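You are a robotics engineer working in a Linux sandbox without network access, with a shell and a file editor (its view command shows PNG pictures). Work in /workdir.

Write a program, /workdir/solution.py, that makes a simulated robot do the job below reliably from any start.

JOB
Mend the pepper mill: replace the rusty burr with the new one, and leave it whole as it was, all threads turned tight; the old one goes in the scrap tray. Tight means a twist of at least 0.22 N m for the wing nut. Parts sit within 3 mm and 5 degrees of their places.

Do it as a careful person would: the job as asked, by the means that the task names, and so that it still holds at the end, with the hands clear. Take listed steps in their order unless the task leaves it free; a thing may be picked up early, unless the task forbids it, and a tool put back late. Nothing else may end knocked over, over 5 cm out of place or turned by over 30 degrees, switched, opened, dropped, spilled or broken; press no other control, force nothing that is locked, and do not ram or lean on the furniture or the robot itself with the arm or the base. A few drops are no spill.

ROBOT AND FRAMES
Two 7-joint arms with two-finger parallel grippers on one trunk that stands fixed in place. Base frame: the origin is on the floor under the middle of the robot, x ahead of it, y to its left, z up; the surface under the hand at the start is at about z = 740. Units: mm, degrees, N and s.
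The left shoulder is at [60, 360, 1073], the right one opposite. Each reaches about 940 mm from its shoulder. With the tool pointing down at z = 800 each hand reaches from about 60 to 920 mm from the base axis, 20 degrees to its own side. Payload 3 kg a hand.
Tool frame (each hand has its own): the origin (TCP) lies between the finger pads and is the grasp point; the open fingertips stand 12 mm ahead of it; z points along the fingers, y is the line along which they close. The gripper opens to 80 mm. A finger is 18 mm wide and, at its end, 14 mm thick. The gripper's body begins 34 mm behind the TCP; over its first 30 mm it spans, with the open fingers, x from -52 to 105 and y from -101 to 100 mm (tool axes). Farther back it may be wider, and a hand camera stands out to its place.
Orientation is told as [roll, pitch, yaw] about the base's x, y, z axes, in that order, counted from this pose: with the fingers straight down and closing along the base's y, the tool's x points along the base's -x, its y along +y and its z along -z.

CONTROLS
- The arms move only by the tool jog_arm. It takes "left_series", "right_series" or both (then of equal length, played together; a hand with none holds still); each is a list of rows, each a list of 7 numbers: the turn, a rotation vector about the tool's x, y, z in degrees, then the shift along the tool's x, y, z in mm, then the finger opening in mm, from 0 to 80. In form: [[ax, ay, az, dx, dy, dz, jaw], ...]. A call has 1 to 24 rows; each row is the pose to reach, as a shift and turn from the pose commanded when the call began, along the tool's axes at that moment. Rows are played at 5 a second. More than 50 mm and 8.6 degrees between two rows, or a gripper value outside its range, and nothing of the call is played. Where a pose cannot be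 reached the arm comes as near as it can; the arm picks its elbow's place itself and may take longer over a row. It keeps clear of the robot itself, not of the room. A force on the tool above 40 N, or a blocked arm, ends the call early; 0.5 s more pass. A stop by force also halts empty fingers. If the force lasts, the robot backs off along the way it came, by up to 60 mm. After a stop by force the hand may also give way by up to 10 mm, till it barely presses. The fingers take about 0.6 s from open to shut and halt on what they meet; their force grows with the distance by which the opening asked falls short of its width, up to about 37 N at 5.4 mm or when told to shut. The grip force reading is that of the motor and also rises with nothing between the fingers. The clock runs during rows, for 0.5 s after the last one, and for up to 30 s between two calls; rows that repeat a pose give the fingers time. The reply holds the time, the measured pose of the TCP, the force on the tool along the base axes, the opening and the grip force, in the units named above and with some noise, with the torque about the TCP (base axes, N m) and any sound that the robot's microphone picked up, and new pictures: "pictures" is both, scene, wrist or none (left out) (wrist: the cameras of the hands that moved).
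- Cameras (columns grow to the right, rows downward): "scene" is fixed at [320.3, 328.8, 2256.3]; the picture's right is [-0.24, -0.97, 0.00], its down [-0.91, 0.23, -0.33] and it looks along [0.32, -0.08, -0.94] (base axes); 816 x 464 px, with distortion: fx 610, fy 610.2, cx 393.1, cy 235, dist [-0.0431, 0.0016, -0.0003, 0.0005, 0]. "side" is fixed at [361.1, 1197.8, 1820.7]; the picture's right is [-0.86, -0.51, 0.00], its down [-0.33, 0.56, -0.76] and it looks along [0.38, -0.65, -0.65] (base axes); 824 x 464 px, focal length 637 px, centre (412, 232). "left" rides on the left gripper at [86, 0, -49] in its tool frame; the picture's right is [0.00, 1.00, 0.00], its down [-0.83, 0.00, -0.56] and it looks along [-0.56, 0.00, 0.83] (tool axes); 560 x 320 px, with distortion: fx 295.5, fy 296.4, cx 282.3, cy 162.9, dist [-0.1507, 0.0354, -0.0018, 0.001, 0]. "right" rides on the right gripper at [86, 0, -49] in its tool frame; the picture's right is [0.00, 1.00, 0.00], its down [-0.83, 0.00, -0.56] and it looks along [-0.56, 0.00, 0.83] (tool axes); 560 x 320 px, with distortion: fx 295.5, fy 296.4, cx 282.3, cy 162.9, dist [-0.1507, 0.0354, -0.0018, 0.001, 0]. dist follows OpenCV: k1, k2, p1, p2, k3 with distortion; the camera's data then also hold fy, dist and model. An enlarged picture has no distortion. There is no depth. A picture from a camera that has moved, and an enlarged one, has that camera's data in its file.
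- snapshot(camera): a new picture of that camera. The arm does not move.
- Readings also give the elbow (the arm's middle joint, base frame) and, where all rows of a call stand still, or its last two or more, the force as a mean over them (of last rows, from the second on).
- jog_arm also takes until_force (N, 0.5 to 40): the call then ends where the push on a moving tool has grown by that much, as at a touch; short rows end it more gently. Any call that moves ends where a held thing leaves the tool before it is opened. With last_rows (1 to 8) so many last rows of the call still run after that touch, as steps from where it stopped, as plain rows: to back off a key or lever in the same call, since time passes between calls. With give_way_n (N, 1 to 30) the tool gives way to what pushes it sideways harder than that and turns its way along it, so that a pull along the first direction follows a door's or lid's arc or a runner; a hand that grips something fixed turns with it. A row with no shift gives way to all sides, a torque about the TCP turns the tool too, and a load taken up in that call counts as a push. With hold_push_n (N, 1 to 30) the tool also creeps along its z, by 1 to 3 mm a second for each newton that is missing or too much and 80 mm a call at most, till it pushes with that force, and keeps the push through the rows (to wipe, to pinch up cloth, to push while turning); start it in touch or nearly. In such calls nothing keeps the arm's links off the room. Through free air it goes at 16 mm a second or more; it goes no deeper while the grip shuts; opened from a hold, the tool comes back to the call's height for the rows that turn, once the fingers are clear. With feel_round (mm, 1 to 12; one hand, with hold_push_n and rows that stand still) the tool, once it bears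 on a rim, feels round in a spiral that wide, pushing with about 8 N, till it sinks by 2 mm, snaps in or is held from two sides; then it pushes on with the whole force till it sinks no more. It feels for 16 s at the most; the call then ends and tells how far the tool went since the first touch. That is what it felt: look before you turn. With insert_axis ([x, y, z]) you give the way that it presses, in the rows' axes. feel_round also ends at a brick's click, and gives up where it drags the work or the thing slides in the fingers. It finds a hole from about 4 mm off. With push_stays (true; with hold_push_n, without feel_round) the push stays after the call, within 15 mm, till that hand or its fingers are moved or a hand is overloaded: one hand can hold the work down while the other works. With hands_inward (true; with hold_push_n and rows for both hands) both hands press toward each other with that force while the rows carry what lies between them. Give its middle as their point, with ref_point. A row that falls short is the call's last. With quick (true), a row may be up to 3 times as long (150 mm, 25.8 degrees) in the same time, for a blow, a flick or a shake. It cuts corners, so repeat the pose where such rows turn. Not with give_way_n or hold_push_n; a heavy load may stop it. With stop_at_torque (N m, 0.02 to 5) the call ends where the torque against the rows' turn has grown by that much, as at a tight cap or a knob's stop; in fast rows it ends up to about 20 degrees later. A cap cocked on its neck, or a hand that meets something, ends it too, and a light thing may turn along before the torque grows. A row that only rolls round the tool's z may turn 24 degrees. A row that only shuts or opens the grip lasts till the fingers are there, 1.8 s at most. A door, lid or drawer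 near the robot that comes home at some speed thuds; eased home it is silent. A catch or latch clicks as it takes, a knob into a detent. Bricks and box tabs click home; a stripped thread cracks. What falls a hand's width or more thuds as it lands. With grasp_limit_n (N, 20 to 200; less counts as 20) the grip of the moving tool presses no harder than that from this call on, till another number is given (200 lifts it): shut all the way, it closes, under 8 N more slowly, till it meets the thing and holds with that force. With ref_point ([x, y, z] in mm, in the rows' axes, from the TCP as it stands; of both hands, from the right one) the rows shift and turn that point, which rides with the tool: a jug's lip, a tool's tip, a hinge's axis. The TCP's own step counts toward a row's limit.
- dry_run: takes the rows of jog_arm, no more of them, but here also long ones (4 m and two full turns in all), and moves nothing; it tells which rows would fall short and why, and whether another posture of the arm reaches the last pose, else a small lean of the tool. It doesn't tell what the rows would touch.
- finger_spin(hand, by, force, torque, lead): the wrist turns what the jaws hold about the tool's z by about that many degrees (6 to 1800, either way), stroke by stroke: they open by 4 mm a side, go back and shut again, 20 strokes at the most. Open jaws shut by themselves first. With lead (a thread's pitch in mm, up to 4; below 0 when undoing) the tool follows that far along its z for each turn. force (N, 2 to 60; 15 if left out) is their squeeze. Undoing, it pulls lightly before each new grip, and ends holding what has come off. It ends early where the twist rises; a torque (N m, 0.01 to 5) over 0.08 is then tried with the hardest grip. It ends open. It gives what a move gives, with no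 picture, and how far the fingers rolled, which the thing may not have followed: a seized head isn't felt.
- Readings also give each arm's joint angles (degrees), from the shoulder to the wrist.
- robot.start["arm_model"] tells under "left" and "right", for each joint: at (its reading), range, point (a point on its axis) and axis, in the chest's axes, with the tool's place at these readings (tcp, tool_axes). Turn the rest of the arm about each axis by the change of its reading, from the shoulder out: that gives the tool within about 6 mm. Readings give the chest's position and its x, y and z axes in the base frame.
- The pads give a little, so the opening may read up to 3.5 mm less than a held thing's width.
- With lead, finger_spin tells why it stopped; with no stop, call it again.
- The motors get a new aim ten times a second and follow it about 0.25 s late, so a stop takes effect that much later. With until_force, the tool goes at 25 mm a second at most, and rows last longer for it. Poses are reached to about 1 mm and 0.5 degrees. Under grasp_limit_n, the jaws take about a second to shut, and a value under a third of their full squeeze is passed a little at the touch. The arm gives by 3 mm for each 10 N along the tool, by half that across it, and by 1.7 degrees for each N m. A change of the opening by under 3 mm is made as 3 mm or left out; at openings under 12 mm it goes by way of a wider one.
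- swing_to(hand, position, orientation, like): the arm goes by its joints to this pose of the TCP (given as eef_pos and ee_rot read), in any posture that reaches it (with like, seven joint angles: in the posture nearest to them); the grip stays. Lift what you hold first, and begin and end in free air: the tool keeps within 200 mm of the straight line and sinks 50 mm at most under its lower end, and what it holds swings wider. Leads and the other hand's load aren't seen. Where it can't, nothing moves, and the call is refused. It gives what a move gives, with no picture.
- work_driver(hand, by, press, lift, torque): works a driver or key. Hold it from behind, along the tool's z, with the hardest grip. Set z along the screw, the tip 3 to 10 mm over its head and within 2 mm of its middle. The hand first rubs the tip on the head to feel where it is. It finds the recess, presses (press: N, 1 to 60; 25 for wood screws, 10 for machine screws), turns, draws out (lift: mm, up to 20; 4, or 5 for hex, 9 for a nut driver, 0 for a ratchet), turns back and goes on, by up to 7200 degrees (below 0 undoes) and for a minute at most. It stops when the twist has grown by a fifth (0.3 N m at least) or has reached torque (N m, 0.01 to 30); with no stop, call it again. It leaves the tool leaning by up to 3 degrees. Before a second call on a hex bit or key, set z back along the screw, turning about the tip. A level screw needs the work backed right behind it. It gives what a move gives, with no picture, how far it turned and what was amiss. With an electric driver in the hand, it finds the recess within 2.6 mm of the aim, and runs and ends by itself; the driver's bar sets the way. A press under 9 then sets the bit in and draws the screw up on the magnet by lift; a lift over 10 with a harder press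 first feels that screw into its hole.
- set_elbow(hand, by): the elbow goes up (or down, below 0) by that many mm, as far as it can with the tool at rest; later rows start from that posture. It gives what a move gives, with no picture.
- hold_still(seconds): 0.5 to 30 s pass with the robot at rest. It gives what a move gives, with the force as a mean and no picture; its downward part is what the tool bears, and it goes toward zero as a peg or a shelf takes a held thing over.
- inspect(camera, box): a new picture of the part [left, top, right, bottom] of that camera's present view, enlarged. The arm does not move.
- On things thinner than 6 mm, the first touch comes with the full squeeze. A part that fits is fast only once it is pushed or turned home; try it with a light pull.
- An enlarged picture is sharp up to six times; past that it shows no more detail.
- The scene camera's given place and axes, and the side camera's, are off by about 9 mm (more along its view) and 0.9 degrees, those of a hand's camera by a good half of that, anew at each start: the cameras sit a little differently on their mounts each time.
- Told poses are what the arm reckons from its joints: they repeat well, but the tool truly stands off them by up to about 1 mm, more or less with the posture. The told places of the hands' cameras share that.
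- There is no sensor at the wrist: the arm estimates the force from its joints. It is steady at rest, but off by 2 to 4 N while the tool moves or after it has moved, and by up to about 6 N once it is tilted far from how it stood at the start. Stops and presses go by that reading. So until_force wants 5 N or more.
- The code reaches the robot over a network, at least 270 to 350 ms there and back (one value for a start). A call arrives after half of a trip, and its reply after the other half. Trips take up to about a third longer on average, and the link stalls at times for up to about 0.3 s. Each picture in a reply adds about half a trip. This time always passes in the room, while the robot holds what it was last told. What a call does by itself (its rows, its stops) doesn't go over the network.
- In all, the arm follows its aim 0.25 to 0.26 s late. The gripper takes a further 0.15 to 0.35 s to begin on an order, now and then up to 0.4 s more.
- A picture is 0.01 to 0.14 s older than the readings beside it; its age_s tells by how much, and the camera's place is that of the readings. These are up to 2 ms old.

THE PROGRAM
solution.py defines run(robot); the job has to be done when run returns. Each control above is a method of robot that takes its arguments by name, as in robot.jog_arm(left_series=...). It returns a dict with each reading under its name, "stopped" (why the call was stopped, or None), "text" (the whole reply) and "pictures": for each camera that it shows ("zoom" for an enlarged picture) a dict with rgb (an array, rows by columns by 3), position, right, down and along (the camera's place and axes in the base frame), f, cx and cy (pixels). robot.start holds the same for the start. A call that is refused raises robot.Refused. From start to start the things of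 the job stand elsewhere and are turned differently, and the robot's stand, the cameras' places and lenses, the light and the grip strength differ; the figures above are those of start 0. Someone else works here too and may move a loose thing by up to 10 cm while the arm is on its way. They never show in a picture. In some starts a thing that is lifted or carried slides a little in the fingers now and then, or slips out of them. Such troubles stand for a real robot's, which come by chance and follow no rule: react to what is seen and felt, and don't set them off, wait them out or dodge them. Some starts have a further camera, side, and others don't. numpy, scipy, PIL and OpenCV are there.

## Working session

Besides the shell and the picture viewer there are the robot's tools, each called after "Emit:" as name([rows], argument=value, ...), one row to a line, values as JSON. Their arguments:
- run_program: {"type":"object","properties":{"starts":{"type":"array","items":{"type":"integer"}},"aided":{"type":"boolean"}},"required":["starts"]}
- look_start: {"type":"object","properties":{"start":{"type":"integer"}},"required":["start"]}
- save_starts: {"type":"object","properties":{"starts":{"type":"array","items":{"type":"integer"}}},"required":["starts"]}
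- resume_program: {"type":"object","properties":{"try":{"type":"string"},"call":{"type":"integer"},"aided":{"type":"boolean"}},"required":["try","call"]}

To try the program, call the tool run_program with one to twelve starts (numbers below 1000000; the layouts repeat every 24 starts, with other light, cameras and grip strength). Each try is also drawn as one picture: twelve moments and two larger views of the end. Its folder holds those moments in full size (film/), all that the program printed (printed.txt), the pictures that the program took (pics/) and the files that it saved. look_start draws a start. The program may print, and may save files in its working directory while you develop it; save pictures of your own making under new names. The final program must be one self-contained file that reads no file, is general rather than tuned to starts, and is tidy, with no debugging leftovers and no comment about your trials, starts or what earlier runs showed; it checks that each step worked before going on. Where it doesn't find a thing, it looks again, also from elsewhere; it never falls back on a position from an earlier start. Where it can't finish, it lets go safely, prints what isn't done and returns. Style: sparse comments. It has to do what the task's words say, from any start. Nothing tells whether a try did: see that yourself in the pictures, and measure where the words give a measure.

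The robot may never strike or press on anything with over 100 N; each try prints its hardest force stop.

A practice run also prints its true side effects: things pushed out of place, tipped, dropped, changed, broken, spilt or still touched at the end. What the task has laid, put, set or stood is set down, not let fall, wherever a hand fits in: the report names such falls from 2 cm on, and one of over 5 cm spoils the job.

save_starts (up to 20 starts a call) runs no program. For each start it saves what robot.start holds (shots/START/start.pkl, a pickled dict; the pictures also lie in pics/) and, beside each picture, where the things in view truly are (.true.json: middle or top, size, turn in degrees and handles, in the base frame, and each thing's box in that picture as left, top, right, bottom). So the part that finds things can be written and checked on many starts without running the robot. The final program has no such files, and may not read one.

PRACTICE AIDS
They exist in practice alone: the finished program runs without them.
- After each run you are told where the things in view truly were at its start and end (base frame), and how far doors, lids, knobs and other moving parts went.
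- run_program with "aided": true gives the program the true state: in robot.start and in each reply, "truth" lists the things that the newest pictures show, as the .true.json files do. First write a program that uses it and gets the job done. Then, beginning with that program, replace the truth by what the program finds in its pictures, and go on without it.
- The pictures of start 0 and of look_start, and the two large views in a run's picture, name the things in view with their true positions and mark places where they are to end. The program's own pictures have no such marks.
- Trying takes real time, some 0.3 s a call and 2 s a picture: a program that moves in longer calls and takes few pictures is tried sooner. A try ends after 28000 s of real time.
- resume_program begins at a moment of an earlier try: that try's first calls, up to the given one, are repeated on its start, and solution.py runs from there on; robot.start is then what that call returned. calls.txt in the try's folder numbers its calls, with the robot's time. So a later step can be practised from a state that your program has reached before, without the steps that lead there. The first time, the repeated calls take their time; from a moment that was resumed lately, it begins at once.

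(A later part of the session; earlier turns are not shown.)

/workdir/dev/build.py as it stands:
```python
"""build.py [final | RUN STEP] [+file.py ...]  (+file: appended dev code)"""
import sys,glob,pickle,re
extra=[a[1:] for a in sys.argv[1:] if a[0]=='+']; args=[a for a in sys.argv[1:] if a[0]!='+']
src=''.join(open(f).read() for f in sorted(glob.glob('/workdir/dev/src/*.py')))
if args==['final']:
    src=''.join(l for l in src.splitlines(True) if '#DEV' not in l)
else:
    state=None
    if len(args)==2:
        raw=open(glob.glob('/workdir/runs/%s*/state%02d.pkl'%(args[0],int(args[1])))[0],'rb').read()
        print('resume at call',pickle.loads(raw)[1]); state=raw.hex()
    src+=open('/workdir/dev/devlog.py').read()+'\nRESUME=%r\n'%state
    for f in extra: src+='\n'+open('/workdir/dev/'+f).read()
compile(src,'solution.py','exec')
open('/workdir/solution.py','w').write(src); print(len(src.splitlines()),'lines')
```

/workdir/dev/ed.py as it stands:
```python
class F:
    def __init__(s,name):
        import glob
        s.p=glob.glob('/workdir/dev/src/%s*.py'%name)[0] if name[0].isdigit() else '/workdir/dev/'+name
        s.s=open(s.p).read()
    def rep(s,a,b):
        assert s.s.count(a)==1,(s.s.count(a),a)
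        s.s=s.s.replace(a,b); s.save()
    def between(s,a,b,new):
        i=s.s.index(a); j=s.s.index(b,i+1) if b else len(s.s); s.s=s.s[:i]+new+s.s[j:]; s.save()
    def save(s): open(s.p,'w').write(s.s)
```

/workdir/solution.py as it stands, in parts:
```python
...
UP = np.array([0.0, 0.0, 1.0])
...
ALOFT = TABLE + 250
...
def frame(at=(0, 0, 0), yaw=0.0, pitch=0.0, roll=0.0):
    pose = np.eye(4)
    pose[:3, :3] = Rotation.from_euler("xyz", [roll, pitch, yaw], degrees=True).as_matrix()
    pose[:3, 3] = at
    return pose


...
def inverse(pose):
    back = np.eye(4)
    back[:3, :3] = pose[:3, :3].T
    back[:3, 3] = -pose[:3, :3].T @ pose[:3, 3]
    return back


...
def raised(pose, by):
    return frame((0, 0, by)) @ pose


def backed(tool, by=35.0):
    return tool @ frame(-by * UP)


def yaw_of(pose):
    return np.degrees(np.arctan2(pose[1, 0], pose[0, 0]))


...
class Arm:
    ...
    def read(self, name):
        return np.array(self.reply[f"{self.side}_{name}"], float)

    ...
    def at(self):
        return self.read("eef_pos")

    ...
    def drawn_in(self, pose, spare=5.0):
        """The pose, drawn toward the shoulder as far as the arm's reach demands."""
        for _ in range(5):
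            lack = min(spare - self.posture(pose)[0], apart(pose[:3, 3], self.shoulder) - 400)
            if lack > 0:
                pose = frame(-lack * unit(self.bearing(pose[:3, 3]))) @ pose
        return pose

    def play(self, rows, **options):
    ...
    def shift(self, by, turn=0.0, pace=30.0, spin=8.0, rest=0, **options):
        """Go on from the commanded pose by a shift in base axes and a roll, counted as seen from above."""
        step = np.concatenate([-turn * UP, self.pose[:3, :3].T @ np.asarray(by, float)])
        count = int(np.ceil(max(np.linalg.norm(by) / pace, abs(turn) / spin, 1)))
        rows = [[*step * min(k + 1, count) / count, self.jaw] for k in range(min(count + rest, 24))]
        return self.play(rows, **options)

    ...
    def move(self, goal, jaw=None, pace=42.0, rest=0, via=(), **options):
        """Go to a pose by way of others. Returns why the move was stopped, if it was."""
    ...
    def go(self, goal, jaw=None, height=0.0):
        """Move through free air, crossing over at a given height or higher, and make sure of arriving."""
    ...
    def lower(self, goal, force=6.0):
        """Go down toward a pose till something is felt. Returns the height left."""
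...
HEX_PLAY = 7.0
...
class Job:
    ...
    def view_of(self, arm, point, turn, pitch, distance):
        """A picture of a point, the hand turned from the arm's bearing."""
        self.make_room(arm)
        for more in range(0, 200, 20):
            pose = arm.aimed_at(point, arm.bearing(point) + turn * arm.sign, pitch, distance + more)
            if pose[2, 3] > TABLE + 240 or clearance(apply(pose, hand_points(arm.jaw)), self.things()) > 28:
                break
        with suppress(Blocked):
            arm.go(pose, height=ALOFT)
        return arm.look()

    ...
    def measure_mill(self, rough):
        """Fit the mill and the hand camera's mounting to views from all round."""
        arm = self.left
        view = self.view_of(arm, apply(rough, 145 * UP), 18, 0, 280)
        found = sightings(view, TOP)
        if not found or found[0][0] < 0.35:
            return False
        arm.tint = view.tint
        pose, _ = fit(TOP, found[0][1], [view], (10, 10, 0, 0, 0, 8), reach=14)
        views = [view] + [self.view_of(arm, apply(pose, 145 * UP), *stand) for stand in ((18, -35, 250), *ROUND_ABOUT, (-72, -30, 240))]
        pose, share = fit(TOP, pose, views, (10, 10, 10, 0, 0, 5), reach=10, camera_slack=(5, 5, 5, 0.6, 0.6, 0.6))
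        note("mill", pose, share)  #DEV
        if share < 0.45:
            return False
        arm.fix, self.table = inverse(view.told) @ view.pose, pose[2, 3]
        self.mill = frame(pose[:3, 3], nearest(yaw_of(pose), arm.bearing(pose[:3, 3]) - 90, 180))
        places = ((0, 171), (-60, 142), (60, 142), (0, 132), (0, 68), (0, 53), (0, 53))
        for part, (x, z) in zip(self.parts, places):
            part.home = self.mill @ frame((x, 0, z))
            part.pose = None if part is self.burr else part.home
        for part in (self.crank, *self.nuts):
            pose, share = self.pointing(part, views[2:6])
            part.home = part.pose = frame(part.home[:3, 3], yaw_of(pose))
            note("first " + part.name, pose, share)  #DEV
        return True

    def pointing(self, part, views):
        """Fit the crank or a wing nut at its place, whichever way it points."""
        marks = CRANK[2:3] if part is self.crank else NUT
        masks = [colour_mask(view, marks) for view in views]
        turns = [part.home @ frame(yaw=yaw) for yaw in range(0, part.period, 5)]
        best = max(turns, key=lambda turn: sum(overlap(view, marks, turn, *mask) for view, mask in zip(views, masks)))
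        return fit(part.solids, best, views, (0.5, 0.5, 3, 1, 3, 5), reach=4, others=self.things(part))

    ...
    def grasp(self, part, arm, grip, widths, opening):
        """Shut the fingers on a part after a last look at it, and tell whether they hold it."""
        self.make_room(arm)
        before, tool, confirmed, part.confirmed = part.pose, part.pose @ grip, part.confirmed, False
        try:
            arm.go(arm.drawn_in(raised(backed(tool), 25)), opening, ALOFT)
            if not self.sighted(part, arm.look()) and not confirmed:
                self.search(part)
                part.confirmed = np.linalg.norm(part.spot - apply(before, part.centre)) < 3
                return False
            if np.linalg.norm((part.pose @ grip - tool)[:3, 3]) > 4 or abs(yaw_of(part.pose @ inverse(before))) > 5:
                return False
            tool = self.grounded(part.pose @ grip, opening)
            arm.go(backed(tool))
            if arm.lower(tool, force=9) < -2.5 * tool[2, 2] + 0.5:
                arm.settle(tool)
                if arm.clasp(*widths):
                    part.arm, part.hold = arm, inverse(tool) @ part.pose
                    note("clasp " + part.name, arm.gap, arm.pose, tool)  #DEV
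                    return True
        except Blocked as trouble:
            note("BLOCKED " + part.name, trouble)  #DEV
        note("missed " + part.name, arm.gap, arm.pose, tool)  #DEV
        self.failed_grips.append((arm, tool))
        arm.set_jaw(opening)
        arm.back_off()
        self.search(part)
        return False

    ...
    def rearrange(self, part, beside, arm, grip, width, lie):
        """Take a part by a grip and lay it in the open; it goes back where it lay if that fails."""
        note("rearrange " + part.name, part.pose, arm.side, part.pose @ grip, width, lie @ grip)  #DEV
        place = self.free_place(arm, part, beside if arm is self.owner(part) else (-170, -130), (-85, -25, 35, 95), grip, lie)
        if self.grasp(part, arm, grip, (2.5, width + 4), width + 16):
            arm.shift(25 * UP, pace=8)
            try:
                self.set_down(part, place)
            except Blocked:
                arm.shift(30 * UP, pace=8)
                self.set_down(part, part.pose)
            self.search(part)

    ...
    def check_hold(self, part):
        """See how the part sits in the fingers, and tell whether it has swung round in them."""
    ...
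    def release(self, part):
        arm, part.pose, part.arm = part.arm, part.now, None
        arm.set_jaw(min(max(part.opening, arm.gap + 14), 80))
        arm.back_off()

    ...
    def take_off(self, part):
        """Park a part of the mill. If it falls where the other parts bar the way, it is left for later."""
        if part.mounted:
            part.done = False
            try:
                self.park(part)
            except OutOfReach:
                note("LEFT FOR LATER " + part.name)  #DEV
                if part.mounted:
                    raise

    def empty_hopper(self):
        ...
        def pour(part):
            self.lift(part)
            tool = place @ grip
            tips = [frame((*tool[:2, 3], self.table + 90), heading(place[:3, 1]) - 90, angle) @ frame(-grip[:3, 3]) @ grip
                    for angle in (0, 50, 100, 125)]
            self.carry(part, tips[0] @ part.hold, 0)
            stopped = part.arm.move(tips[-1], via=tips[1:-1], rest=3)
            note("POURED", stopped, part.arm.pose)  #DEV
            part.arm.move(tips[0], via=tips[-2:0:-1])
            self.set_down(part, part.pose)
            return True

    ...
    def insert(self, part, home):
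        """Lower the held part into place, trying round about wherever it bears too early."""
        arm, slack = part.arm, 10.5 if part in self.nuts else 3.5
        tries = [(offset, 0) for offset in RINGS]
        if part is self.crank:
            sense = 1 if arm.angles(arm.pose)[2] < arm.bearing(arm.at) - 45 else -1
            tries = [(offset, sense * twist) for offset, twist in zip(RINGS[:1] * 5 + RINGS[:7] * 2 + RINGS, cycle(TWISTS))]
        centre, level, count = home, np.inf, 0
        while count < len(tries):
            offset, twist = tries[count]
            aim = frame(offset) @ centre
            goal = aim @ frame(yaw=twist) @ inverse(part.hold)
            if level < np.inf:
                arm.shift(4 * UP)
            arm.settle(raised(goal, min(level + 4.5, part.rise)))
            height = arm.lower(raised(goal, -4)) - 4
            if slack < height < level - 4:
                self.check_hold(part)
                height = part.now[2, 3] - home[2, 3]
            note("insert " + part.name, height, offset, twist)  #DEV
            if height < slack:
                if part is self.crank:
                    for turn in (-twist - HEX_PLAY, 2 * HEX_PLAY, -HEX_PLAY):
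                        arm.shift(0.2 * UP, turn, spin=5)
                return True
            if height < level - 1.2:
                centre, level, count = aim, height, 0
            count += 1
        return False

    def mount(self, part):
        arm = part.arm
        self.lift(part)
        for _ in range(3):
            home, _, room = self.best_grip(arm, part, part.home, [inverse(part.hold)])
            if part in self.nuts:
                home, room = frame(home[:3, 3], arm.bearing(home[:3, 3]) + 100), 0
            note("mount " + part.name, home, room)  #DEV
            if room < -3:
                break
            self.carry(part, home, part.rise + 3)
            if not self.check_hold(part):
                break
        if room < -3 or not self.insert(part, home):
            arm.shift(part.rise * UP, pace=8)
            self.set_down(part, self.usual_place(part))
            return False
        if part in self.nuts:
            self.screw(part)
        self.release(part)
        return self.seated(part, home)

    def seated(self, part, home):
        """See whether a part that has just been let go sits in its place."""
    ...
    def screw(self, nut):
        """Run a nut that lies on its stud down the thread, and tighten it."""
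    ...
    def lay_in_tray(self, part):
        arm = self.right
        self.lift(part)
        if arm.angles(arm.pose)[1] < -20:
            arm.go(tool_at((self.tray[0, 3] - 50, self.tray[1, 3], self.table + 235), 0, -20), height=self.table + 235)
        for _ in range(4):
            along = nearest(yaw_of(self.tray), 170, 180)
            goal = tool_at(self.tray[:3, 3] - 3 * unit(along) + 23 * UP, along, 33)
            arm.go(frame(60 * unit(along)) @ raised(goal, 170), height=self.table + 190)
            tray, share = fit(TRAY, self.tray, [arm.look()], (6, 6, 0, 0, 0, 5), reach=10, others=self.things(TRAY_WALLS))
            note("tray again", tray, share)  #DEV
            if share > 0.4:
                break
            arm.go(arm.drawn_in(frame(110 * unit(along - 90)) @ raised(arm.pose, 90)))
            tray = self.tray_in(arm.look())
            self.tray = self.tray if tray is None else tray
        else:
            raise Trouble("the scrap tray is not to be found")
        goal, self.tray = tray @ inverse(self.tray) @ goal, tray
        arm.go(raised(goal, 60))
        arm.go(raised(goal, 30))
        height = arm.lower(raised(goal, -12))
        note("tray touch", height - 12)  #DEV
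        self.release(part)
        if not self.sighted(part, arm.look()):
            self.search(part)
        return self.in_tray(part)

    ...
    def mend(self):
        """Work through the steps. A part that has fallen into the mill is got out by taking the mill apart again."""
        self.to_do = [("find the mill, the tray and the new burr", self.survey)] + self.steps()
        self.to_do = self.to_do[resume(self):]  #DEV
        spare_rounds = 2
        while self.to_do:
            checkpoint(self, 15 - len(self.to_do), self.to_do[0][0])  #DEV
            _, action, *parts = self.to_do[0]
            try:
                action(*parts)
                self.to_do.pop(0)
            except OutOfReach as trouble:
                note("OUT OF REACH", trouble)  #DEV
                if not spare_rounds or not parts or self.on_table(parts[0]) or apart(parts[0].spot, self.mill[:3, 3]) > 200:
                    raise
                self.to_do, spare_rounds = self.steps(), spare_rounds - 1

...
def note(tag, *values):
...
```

```bash
cd /workdir && for s in "3 1037 1045" "4 497 505" "10 543 551" "0 497 505"; do set -- $s; echo "## $1"; awk -v a=$2 -v b=$3 '$1>=a && $1<=b' runs/041_start$1/trace.txt | cut -c1-230; done; cat dev/devlog.py
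```

```text
## 3
1037 2463.8 jog_arm l [801.5, 121.2, 944.8] [1.1, -0.3, -160.0] F[0.4, -1.3, -0.7] T[-0.01, -0.07, -0.07] gap 23.8  J[-136, -64, 125, 55, 50, 80, -159]
1038 2467.0 jog_arm l [801.8, 121.0, 926.5] [1.1, -0.3, -160.0] F[-0.3, -1.5, 1.2] T[-0.03, -0.09, -0.07] gap 23.8 stopped in row 11 (left hand): the force on the tool changed by as much as was asked; the commanded pose now l J[-1
1039 2468.7 jog_arm l [801.8, 121.0, 926.5] [1.1, -0.4, -159.5] F[-0.5, -1.5, 0.6] T[-0.03, -0.11, 0.03] gap 23.8 stopped in row 3 (left hand): the force on the tool changed by as much as was asked; the commanded pose now li J[-13
1040 2471.9 jog_arm l [801.9, 120.4, 926.6] [0.8, 1.0, 143.4] F[0.2, -3.2, 1.3] T[0.01, -0.1, -0.05] gap 23.8  J[-147, -56, 152, 58, 26, 70, -209]
1041 2473.3 jog_arm l [801.9, 120.8, 926.6] [0.9, 0.7, 157.4] F[1.0, -2.9, 2.5] T[0.0, -0.18, 0.06] gap 23.8  J[-142, -59, 142, 57, 34, 72, -198]
1042 2474.5 jog_arm l [801.9, 120.6, 926.9] [0.9, 0.5, 150.6] F[-0.3, -2.9, -1.1] T[-0.01, -0.28, -0.11] gap 23.8  J[-143, -59, 143, 57, 34, 73, -204]
1043 2476.1 jog_arm l [801.7, 121.2, 927.4] [0.9, 0.6, 150.6] F[-1.4, -0.7, -0.6] T[0.03, -0.4, -0.15] gap 44.7  J[-143, -59, 143, 57, 34, 73, -204]
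1044 2478.0 jog_arm l [801.6, 121.6, 961.6] [0.9, 0.6, 150.6] F[-0.2, -0.4, 0.5] T[-0.14, -0.09, 0.02] gap 44.7  J[-143, -57, 142, 55, 33, 76, -204]
1045 2479.0 jog_arm l [801.7, 122.1, 986.0] [0.9, 0.5, 150.6] F[-0.4, -0.4, -0.9] T[0.0, -0.33, -0.05] gap 44.7  J[-144, -57, 142, 52, 33, 80, -203]
## 4
497 1213.1 jog_arm l [801.3, 119.9, 944.5] [1.0, 0.3, -170.1] F[0.7, 1.5, 0.3] T[-0.3, 0.17, 0.0] gap 23.8  J[-136, -63, 128, 56, 47, 78, -169]
498 1216.2 jog_arm l [800.6, 119.8, 926.0] [1.0, 0.3, -170.1] F[1.2, -0.2, 1.9] T[-0.03, 0.32, 0.07] gap 23.8 stopped in row 11 (left hand): the force on the tool changed by as much as was asked; the commanded pose now l J[-136, -
499 1218.1 jog_arm l [801.0, 120.2, 926.1] [0.9, -0.2, -170.1] F[0.7, -2.1, 0.5] T[0.08, 0.25, -0.03] gap 23.8 stopped in row 4 (left hand): the force on the tool changed by as much as was asked; the commanded pose now li J[-137, 
500 1220.9 jog_arm l [800.7, 120.1, 926.0] [0.8, 0.4, 143.2] F[1.6, 0.7, 1.5] T[-0.05, 0.2, -0.01] gap 23.8  J[-147, -57, 152, 57, 25, 71, -209]
501 1222.4 jog_arm l [800.8, 119.6, 926.3] [0.7, 0.0, 157.0] F[0.5, -1.1, -0.5] T[0.07, 0.17, -0.01] gap 23.8  J[-141, -60, 139, 56, 37, 74, -198]
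502 1223.7 jog_arm l [800.9, 120.3, 926.1] [1.0, 0.5, 150.1] F[0.8, 0.2, 0.8] T[-0.07, 0.26, 0.1] gap 23.8  J[-141, -60, 140, 57, 36, 74, -206]
503 1225.3 jog_arm l [800.8, 119.8, 927.3] [0.8, 0.4, 150.1] F[1.0, 0.4, -0.4] T[0.05, 0.29, 0.04] gap 44.7  J[-141, -60, 140, 57, 36, 74, -205]
504 1227.2 jog_arm l [801.4, 120.8, 961.3] [0.8, 0.4, 150.1] F[2.3, 0.4, -0.3] T[-0.01, 0.32, -0.01] gap 44.7  J[-142, -58, 139, 54, 36, 77, -205]
505 1228.2 jog_arm l [801.3, 120.8, 986.6] [0.7, 0.4, 150.1] F[0.1, -0.7, 0.5] T[0.07, 0.11, 0.12] gap 44.7  J[-142, -58, 138, 52, 36, 80, -204]
## 10
543 1313.0 jog_arm l [799.5, 119.8, 945.7] [-0.6, 0.2, -178.7] F[0.5, 2.3, -1.1] T[-0.31, -0.1, -0.01] gap 23.8  J[6, 54, 22, 57, -19, 72, -153]
544 1316.2 jog_arm l [800.5, 119.6, 925.7] [-0.2, -0.1, -178.7] F[0.8, 1.1, 1.1] T[-0.16, -0.11, 0.06] gap 23.8 stopped in row 12 (left hand): the force on the tool changed by as much as was asked; the commanded pose now l J[6, 56
545 1318.0 jog_arm l [800.1, 119.7, 925.8] [-0.1, 0.2, -178.7] F[1.6, 0.8, 0.2] T[0.0, -0.15, -0.09] gap 23.8 stopped in row 4 (left hand): the force on the tool changed by as much as was asked; the commanded pose now li J[6, 55, 
546 1320.5 jog_arm l [800.1, 119.5, 925.8] [-0.4, 0.4, 144.0] F[4.7, 2.5, 0.2] T[-0.47, -0.18, 0.06] gap 23.8  J[3, 56, 27, 58, -24, 70, -189]
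547 1322.0 jog_arm l [799.8, 119.4, 925.9] [-0.4, 0.0, 157.8] F[4.9, 2.3, 0.6] T[-0.26, -0.04, -0.04] gap 23.8  J[4, 56, 25, 58, -22, 70, -176]
548 1323.2 jog_arm l [799.9, 119.5, 926.1] [-0.5, -0.1, 151.4] F[1.0, 1.7, -0.5] T[-0.21, -0.18, -0.01] gap 23.8  J[4, 56, 26, 58, -23, 71, -182]
549 1324.8 jog_arm l [799.4, 118.8, 926.3] [-0.5, -0.1, 150.9] F[0.2, 1.9, 1.0] T[-0.26, -0.05, 0.01] gap 44.9  J[4, 56, 26, 58, -23, 71, -182]
550 1326.7 jog_arm l [799.1, 118.8, 961.4] [-0.5, -0.1, 150.9] F[1.3, 2.6, 0.8] T[-0.37, -0.03, -0.25] gap 44.9  J[4, 54, 26, 56, -22, 74, -183]
551 1327.8 jog_arm l [799.4, 119.5, 986.0] [-0.4, -0.1, 150.9] F[0.6, 1.1, -1.8] T[-0.04, -0.09, -0.06] gap 44.9  J[4, 54, 26, 53, -22, 78, -183]
## 0
497 1262.4 jog_arm l [799.4, 119.8, 954.4] [-0.6, -0.1, 149.8] F[-0.1, 0.2, -1.7] T[-0.02, -0.14, 0.02] gap 23.7  J[-135, -64, 124, 54, 49, 81, -208]
498 1266.3 jog_arm l [799.9, 119.8, 926.0] [-0.5, -0.1, 149.8] F[0.1, -1.1, -0.1] T[0.04, -0.1, 0.22] gap 23.7 stopped in row 15 (left hand): the force on the tool changed by as much as was asked; the commanded pose now l J[-136, 
499 1267.9 jog_arm l [799.8, 119.8, 926.0] [-0.5, 0.2, 149.8] F[0.9, -0.5, 0.7] T[-0.01, -0.09, 0.18] gap 23.7 stopped in row 4 (left hand): the force on the tool changed by as much as was asked; the commanded pose now li J[-135, 
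500 1269.2 jog_arm l [799.6, 119.8, 926.1] [-0.4, 0.0, 142.8] F[0.9, -0.9, -0.1] T[0.1, 0.01, 0.04] gap 23.7  J[-146, -56, 151, 58, 25, 71, -209]
501 1270.7 jog_arm l [799.7, 119.6, 926.2] [-0.5, 0.2, 157.0] F[5.2, -1.6, -2.2] T[-0.17, 0.1, -0.01] gap 23.7  J[-142, -59, 142, 58, 33, 72, -197]
502 1271.9 jog_arm l [799.6, 119.8, 926.2] [-0.6, 0.2, 149.8] F[1.3, -1.3, -0.6] T[0.05, 0.08, 0.12] gap 23.7  J[-142, -58, 143, 58, 32, 72, -204]
503 1273.6 jog_arm l [799.6, 119.8, 926.2] [-0.6, 0.2, 149.8] F[0.4, -0.7, -0.2] T[0.03, 0.04, 0.13] gap 44.8  J[-142, -58, 143, 58, 32, 72, -204]
504 1275.6 jog_arm l [799.0, 119.6, 961.7] [-0.6, 0.2, 149.8] F[-0.1, -0.1, -1.5] T[0.12, 0.19, 0.06] gap 44.8  J[-142, -57, 142, 56, 32, 76, -204]
505 1276.8 jog_arm l [799.2, 120.1, 986.8] [-0.6, 0.2, 149.8] F[-0.6, 0.3, 0.5] T[0.1, 0.01, -0.11] gap 44.8  J[-142, -56, 142, 53, 31, 79, -203]


# ---------------------------------------------------------------- DEV ONLY
import pickle, json, os, traceback
np.set_printoptions(precision=1, suppress=True, linewidth=220)
LOG = {"n": 0, "t": 0.0, "file": None, "truth": {}}


def _fmt(x):
    if isinstance(x, np.ndarray) and x.shape == (4, 4):
        flipped = x[2, 2] < 0
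        r = Rotation.from_matrix(x[:3, :3] @ (DOWN if flipped else np.eye(3))).as_euler("xyz", degrees=True)
        return "%s[%.1f %.1f %.1f | %.1f %.1f %.1f]" % ("T" if flipped else "", *x[:3, 3], *r)
    if isinstance(x, (float, np.floating)):
        return "%.2f" % x
    return str(x)


def note(tag, *values):
    if LOG["file"] is None:
        LOG["file"] = open("log.txt", "w")
    LOG["file"].write("%4d %6.1f %s %s\n" % (LOG["n"], LOG["t"], tag, " ".join(_fmt(v) for v in values)))
    LOG["file"].flush()
    with open("notes.pkl", "ab") as f:
        pickle.dump((LOG["n"], tag, [str(v) if isinstance(v, Exception) else v for v in values]), f)


class Logged:
    def __init__(self, robot):
        self._r = robot
        self.start, self.Refused = robot.start, robot.Refused

    def __getattr__(self, name):
        def call(**kw):
            out = getattr(self._r, name)(**kw)
            LOG["n"] += 1
            LOG["t"] = out.get("time_s", LOG["t"])
            with open("trace.txt", "a") as f:
                side = "right" if "right_series" in kw or kw.get("camera") == "right" or kw.get("hand") == "right" else "left"
                f.write("%d %.1f %s %s %s %s F%s T%s gap %s %s J%s\n" % (LOG["n"], LOG["t"], name, side[0], out.get(side + "_eef_pos"), out.get(side + "_ee_rot"),
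                        out.get(side + "_contact_force"), out.get(side + "_wrist_torque"), out.get(side + "_finger_gap"), (out.get("stopped") or "")[:110], [round(a) for a in out.get(side + "_joint angles", [])]))
            s = out.get("stopped")
            if s and "as was asked" not in s and "amount asked" not in s:
                note("STOP", s)
            for l in out.get("text", "").splitlines():
                if l.startswith("heard"):
                    note("SOUND", l[:100])
            if out.get("pictures"):
                open("picorder.txt", "a").write("%d\n" % LOG["n"] * len(out["pictures"]))
                for t in out.get("truth", []):
                    key = t["name"]
                    if "top" in t or key == "leaflet":
                        continue
                    line = (tuple(t.get("centre", t.get("top"))), t.get("yaw"), t.get("tilt"), tuple(t.get("foot_top_z", ())))
                    if line not in LOG["truth"].setdefault(key, []):
                        LOG["truth"][key] = LOG["truth"][key][-(2 if key in ("wing nut", "spindle block") else 0) or len(LOG["truth"][key]):] + [line]
                        note("      truth", key, *line)
            return out
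        return call


def checkpoint(job, index, name):
    note("=====", index, name)
    state = {k: v for k, v in vars(job).items() if k in ("mill", "tray", "block", "spare_block", "strokes", "table")}
    parts = [{k: v for k, v in vars(p).items() if k in ("home", "pose", "hold", "lost", "done")} for p in job.parts]
    arms = [{k: v for k, v in vars(a).items() if k in ("fix", "tint", "jaw", "holding", "easy_joints", "shoulder")} for a in (job.left, job.right)]
    pickle.dump((index, LOG["n"], state, parts, arms), open("state%02d.pkl" % index, "wb"))


def resume(job):
    if RESUME is None:
        return 0
    index, LOG["n"], state, parts, arms = pickle.loads(bytes.fromhex(RESUME))
    vars(job).update(state)
    for p, d in zip(job.parts, parts):
        vars(p).update(d)
    for a, d in zip((job.left, job.right), arms):
        vars(a).update(d)
    return index
```

```bash
cd /workdir && cp -r dev/src dev/src_v4 && cat > /tmp/e.py <<'E'
import sys; sys.path.insert(0,'/workdir/dev')
from ed import *
f=F('40')
f.rep("""                if part is self.crank:
                    for turn in (-twist - HEX_PLAY, 2 * HEX_PLAY, -HEX_PLAY):
                        arm.shift(0.2 * UP, turn, spin=5)
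                return True
""","""                return True
""")
f.rep("""    def mount(self, part):
""","""    def point_crank(self):
        \"\"\"Turn the seated crank to where it pointed before, with the hexagon in the middle of its play.\"\"\"
        crank = self.crank
        for _ in range(3):
            error = yaw_of(inverse(crank.home) @ crank.now)
            note("crank off by", error)  #DEV
            if abs(error) < 1:
                break
            crank.arm.shift(0.2 * UP, -error, spin=5)
            self.check_hold(crank)
        for turn in (-HEX_PLAY, 2 * HEX_PLAY, -HEX_PLAY):
            crank.arm.shift(0.1 * UP, turn, spin=5)

    def mount(self, part):
""")
f.rep("""            self.screw(part)
        self.release(part)
""","""            self.screw(part)
        if part is self.crank:
            self.point_crank()
        self.release(part)
""")
E
python /tmp/e.py; grep -h SOUND runs/04*/log.txt | cut -c13- | sort | uniq -c | sort -rn | head; python -m pyflakes --version; python dev/build.py final; awk 'length>128 {print FILENAME": "FNR": "length}' solution.py | wc -l; awk 'length>120' solution.py | wc -l
```

```text
      3 SOUND heard: thud
14
47
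python3.13: No module named pyflakes
Traceback (most recent call last):
  File "/workdir/dev/build.py", line 14, in <module>
    compile(src,'solution.py','exec')
    ~~~~~~~^^^^^^^^^^^^^^^^^^^^^^^^^^
  File "solution.py", line 1078
    return False
IndentationError: expected an indented block after 'except' statement on line 1077
```

```bash
cd /workdir && cat > /tmp/e.py <<'E'
import sys; sys.path.insert(0,'/workdir/dev')
from ed import *
f=F('40')
f.rep("""        try:
            arm.go(arm.drawn_in(raised(backed(tool), 25)), opening, ALOFT)""","""        with suppress(Blocked):
            arm.go(arm.drawn_in(raised(backed(tool), 25)), opening, ALOFT)""")
f.rep("""        except Blocked as trouble:
            note("BLOCKED " + part.name, trouble)  #DEV
        note("missed ""","""        note("missed """)
f.rep("""            except Blocked as trouble:
                note("BLOCKED " + part.name, trouble)  #DEV
""","""            except Blocked:
                note("BLOCKED " + part.name, traceback.format_exc().splitlines()[-1])  #DEV
""")
f.rep("""            stopped = part.arm.move(tips[-1], via=tips[1:-1], rest=3)
            note("POURED", stopped, part.arm.pose)  #DEV
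""","""            part.arm.move(tips[-1], via=tips[1:-1], rest=3)
            note("POURED", part.arm.pose)  #DEV
""")
f.rep("""        height = arm.lower(raised(goal, -12))
        note("tray touch", height - 12)  #DEV
""","""        arm.lower(raised(goal, -12))
        note("tray touch", arm.at[2] - goal[2, 3])  #DEV
""")
f.rep("""            except OutOfReach as trouble:
                note("OUT OF REACH", trouble)  #DEV
""","""            except OutOfReach:
                note("OUT OF REACH", traceback.format_exc().splitlines()[-1])  #DEV
""")
f.rep("""            pose, share = self.pointing(part, views[2:6])
            part.home = part.pose = frame(part.home[:3, 3], yaw_of(pose))
            note("first " + part.name, pose, share)  #DEV
""","""            pose, _ = self.pointing(part, views[2:6])
            part.home = part.pose = frame(part.home[:3, 3], yaw_of(pose))
            note("first " + part.name, pose, _)  #DEV
""")
E
python /tmp/e.py; python dev/build.py final; cat > dev/lint.py <<'E'
"""unused names in solution.py"""
import ast,collections,re
src=open('/workdir/solution.py').read(); tree=ast.parse(src)
words=collections.Counter(re.findall(r'[A-Za-z_]\w*',src))
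for n in ast.walk(tree):
    if isinstance(n,(ast.FunctionDef,ast.ClassDef)) and words[n.name]<2 and not n.name.startswith('__'): print('unused def',n.name)
    if isinstance(n,(ast.Import,ast.ImportFrom)):
        for a in n.names:
            if words[(a.asname or a.name)]<2: print('unused import',a.name)
    if isinstance(n,ast.FunctionDef):
        st={x.id for x in ast.walk(n) if isinstance(x,ast.Name) and isinstance(x.ctx,ast.Store)}|{a.arg for a in n.args.args}|{h.name for h in ast.walk(n) if isinstance(h,ast.ExceptHandler) and h.name}
        ld={x.id for x in ast.walk(n) if isinstance(x,ast.Name) and isinstance(x.ctx,ast.Load)}
        for v in st-ld-{'_','self'}: print('unused local',n.name,v)
    if isinstance(n,ast.Attribute) and isinstance(n.ctx,ast.Store):
        if not any(isinstance(m,ast.Attribute) and isinstance(m.ctx,ast.Load) and m.attr==n.attr for m in ast.walk(tree)): print('attr never read',n.attr)
for n in tree.body:
    if isinstance(n,ast.Assign):
        for t in n.targets:
            if isinstance(t,ast.Name) and words[t.id]<2: print('unused const',t.id)
import builtins
defined={n.name for n in ast.walk(tree) if isinstance(n,(ast.FunctionDef,ast.ClassDef))}|{x.id for x in ast.walk(tree) if isinstance(x,ast.Name) and isinstance(x.ctx,ast.Store)}|{a.arg for a in ast.walk(tree) if isinstance(a,ast.arg)}|{(a.asname or a.name) for n in ast.walk(tree) if isinstance(n,(ast.Import,ast.ImportFrom)) for a in n.names}|{h.name for h in ast.walk(tree) if isinstance(h,ast.ExceptHandler)}|set(dir(builtins))
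print('undefined',{x.id for x in ast.walk(tree) if isinstance(x,ast.Name)}-defined)
print('long',[i+1 for i,l in enumerate(src.splitlines()) if len(l)>120])
E
python dev/lint.py; awk 'length>120 {print FNR": "$0}' solution.py
```

```text
1609 lines
unused local screw stroke
undefined set()
long [132, 182, 211, 219, 229, 231, 235, 236, 619, 623, 661, 691, 716, 810, 813, 815, 821, 875, 900, 925, 936, 987, 1006, 1033, 1039, 1045, 1086, 1149, 1159, 1169, 1191, 1218, 1229, 1239, 1288, 1310, 1348, 1528, 1582]
132: NUT = [turned("brass", [(0, 9), (11.1, 7.8)]), plate("brass", WING, 1.7), plate("brass", [(-x, z) for x, z in WING], 1.7)]
182:     return points[np.any([(points @ solid.planes[:, :3].T + solid.planes[:, 3]).max(axis=1) < 0.5 for solid in solids], axis=0)]
211:             near = local[np.all((local > solid.points.min(axis=0) - 30) & (local < solid.points.max(axis=0) + 30), axis=1)]
219: CONTRASTS = {"brass": ("black", "red", "green", "grey", "rust", "steel"), "red": ("black", "green", "grey", "wood", "steel"),
229:         "red": expit((warm - yellow - (0.12 if loose else 0.55)) / 0.06) * expit((warm - (0.2 if loose else 0.35)) / 0.05),
231:         "brass": expit((yellow - 0.3) / 0.06) * expit((yellow - np.minimum(warm + 0.1, 0.5)) / 0.05) * expit(warm / 0.03),
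235:         "grey": np.maximum(expit((-yellow - 0.09) / 0.025), expit((-light - 0.55) / 0.08)) * expit((0.12 - np.abs(warm)) / 0.04),
236:         "steel": np.maximum(expit((-yellow - 0.08) / 0.02), expit((-light - 0.24) / 0.04) * expit((0.08 - yellow) / 0.03))
619:         """The wrist and the forearm's side bar, taken as a row of balls, against the table and the obstacles' corners."""
623:         balls = self.shoulder + np.array([flange, wrist, wrist + 45 * aside, *[wrist + 85 * aside + k * back for k in (0, 50, 100)]])
661:         """The way between two poses, straight where the reach allows, in legs that ease in and out: a pose for each row."""
691:         return np.linalg.norm(error[:3, 3]) < distance and Rotation.from_matrix(error[:3, :3]).magnitude() < np.radians(angle)
716:                 self.reply = self.robot.swing_to(hand=self.side, position=aloft[:3, 3].tolist(), orientation=[0.0, 0.0, 0.0],
810:                  [((0, 0, 14.5), x, 36.5), ((0, 0, 6), y, 16.5), *[((0, -2 * s, 9), (0, 0.5 * s, 0.866), 19) for s in (-1, 1)]],
813:                   diameters(0, 18, 23.7) + [((along, 0, 5), *way) for along in (-45, -25, 25, 45) for way in ((y, 23.6), (z, 10))],
815:     hopper = Part("hopper", HOPPER, [frame((0, -42, 63.8), roll=20) @ tool_at((-1, -4.5, -6), 0, -45)], diameters(0, 12, 56),
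821:                 [tool_at((0, 0, 104), 0, -25), tool_at((0, 0, 97), 0, -45), tool_at((0, 0, 73), 0, -50) @ frame(-5.5 * UP)],
875:             yield self.view_of(arm, (arm.shoulder + 720 * unit(bearing * arm.sign)) * (1, 1, 0) + TABLE * UP, 0, 10, 450)
900:         views = [view] + [self.view_of(arm, apply(pose, 145 * UP), *stand) for stand in ((18, -35, 250), *ROUND_ABOUT, (-72, -30, 240))]
925:         views = [self.view_of(arm, apply(self.mill, 130 * UP), *stand) for stand in ((70, -10, 300), (0, -25, 240), (-70, -10, 300))]
936:                 if score > 0.3 and 400 < apart(place, arm.shoulder) < 930 and all(apart(place, old) > 40 for old in tried):
987:         around = (self.view_of(arm, last, *stand) for stand in ((0, 15, 430), (-80, 5, 430), (70, 5, 430), (-170, 20, 430)))
1006:         views = [self.view_of(arm, spot, turn, pitch, np.clip(4 * length, 190, 340)) for turn, pitch in ((70, 0), (0, 15), (-80, 0))]
1033:         if not (arm.reaches(tool) and arm.reaches(raised(tool, 25))) or tool[2, 3] - sag(tool, opening) < self.table - 1:
1039:         failed = any(hand is arm and np.abs((tool - old)[:3] * (60, 60, 60, 1)).max() < 12 for hand, old in self.failed_grips)
1045:             return abs(nearest(arm.angles(tool)[2] - arm.bearing(tool[:3, 3]) - part.turn * arm.sign, 0)) + 600 * abs(tool[2, 1])
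1086:         part.pose, grip, room = self.best_grip(arm, part, part.pose, [raised(grip, 2.7 * threaded) for grip in part.grips])
1149:                 way = [apply(backed(tool, by), hand_points(opening)) for by in (0, 15, 35)] + [apply(tool, finger_points(width + 3))]
1159:         far_off = max((other.beside for other in self.covers), key=lambda beside: apart(self.mill[:2, 3] + beside, part.spot))
1169:         place = self.free_place(arm, part, beside if arm is self.owner(part) else (-170, -130), (-85, -25, 35, 95), grip, lie)
1191:             swings = [arm.pose @ frame(slide * UP, pitch=pitch) @ part.hold for pitch in range(-90, 91, 6) for slide in (0, 6)]
1218:         """A pose on bare table near a spot beside the mill, with room for the hand at one of the turns from its bearing."""
1229:                 pose, ground = frame(offset) @ pose, offset + lattice(*zip(low[:2] - 25, high[:2] + 25), (low[2], low[2]), 6)
1239:             return frame(self.block[:3, 3] + 5 * UP, self.left.bearing(self.block[:3, 3]) - yaw_of(grip @ tool_at((0, 0, 0), 0)))
1288:             pose, _, room = self.best_grip(part.arm, part, places.pop(), [inverse(part.hold)]) if places else (None, None, 0)
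1310:             tips = [frame((*tool[:2, 3], self.table + 90), heading(place[:3, 1]) - 90, angle) @ frame(-grip[:3, 3]) @ grip
1348:             tries = [(offset, sense * twist) for offset, twist in zip(RINGS[:1] * 5 + RINGS[:7] * 2 + RINGS, cycle(TWISTS))]
1528:             tray, share = fit(TRAY, self.tray, [arm.look()], (6, 6, 0, 0, 0, 5), reach=10, others=self.things(TRAY_WALLS))
1582:                 if not spare_rounds or not parts or self.on_table(parts[0]) or apart(parts[0].spot, self.mill[:3, 3]) > 200:
```

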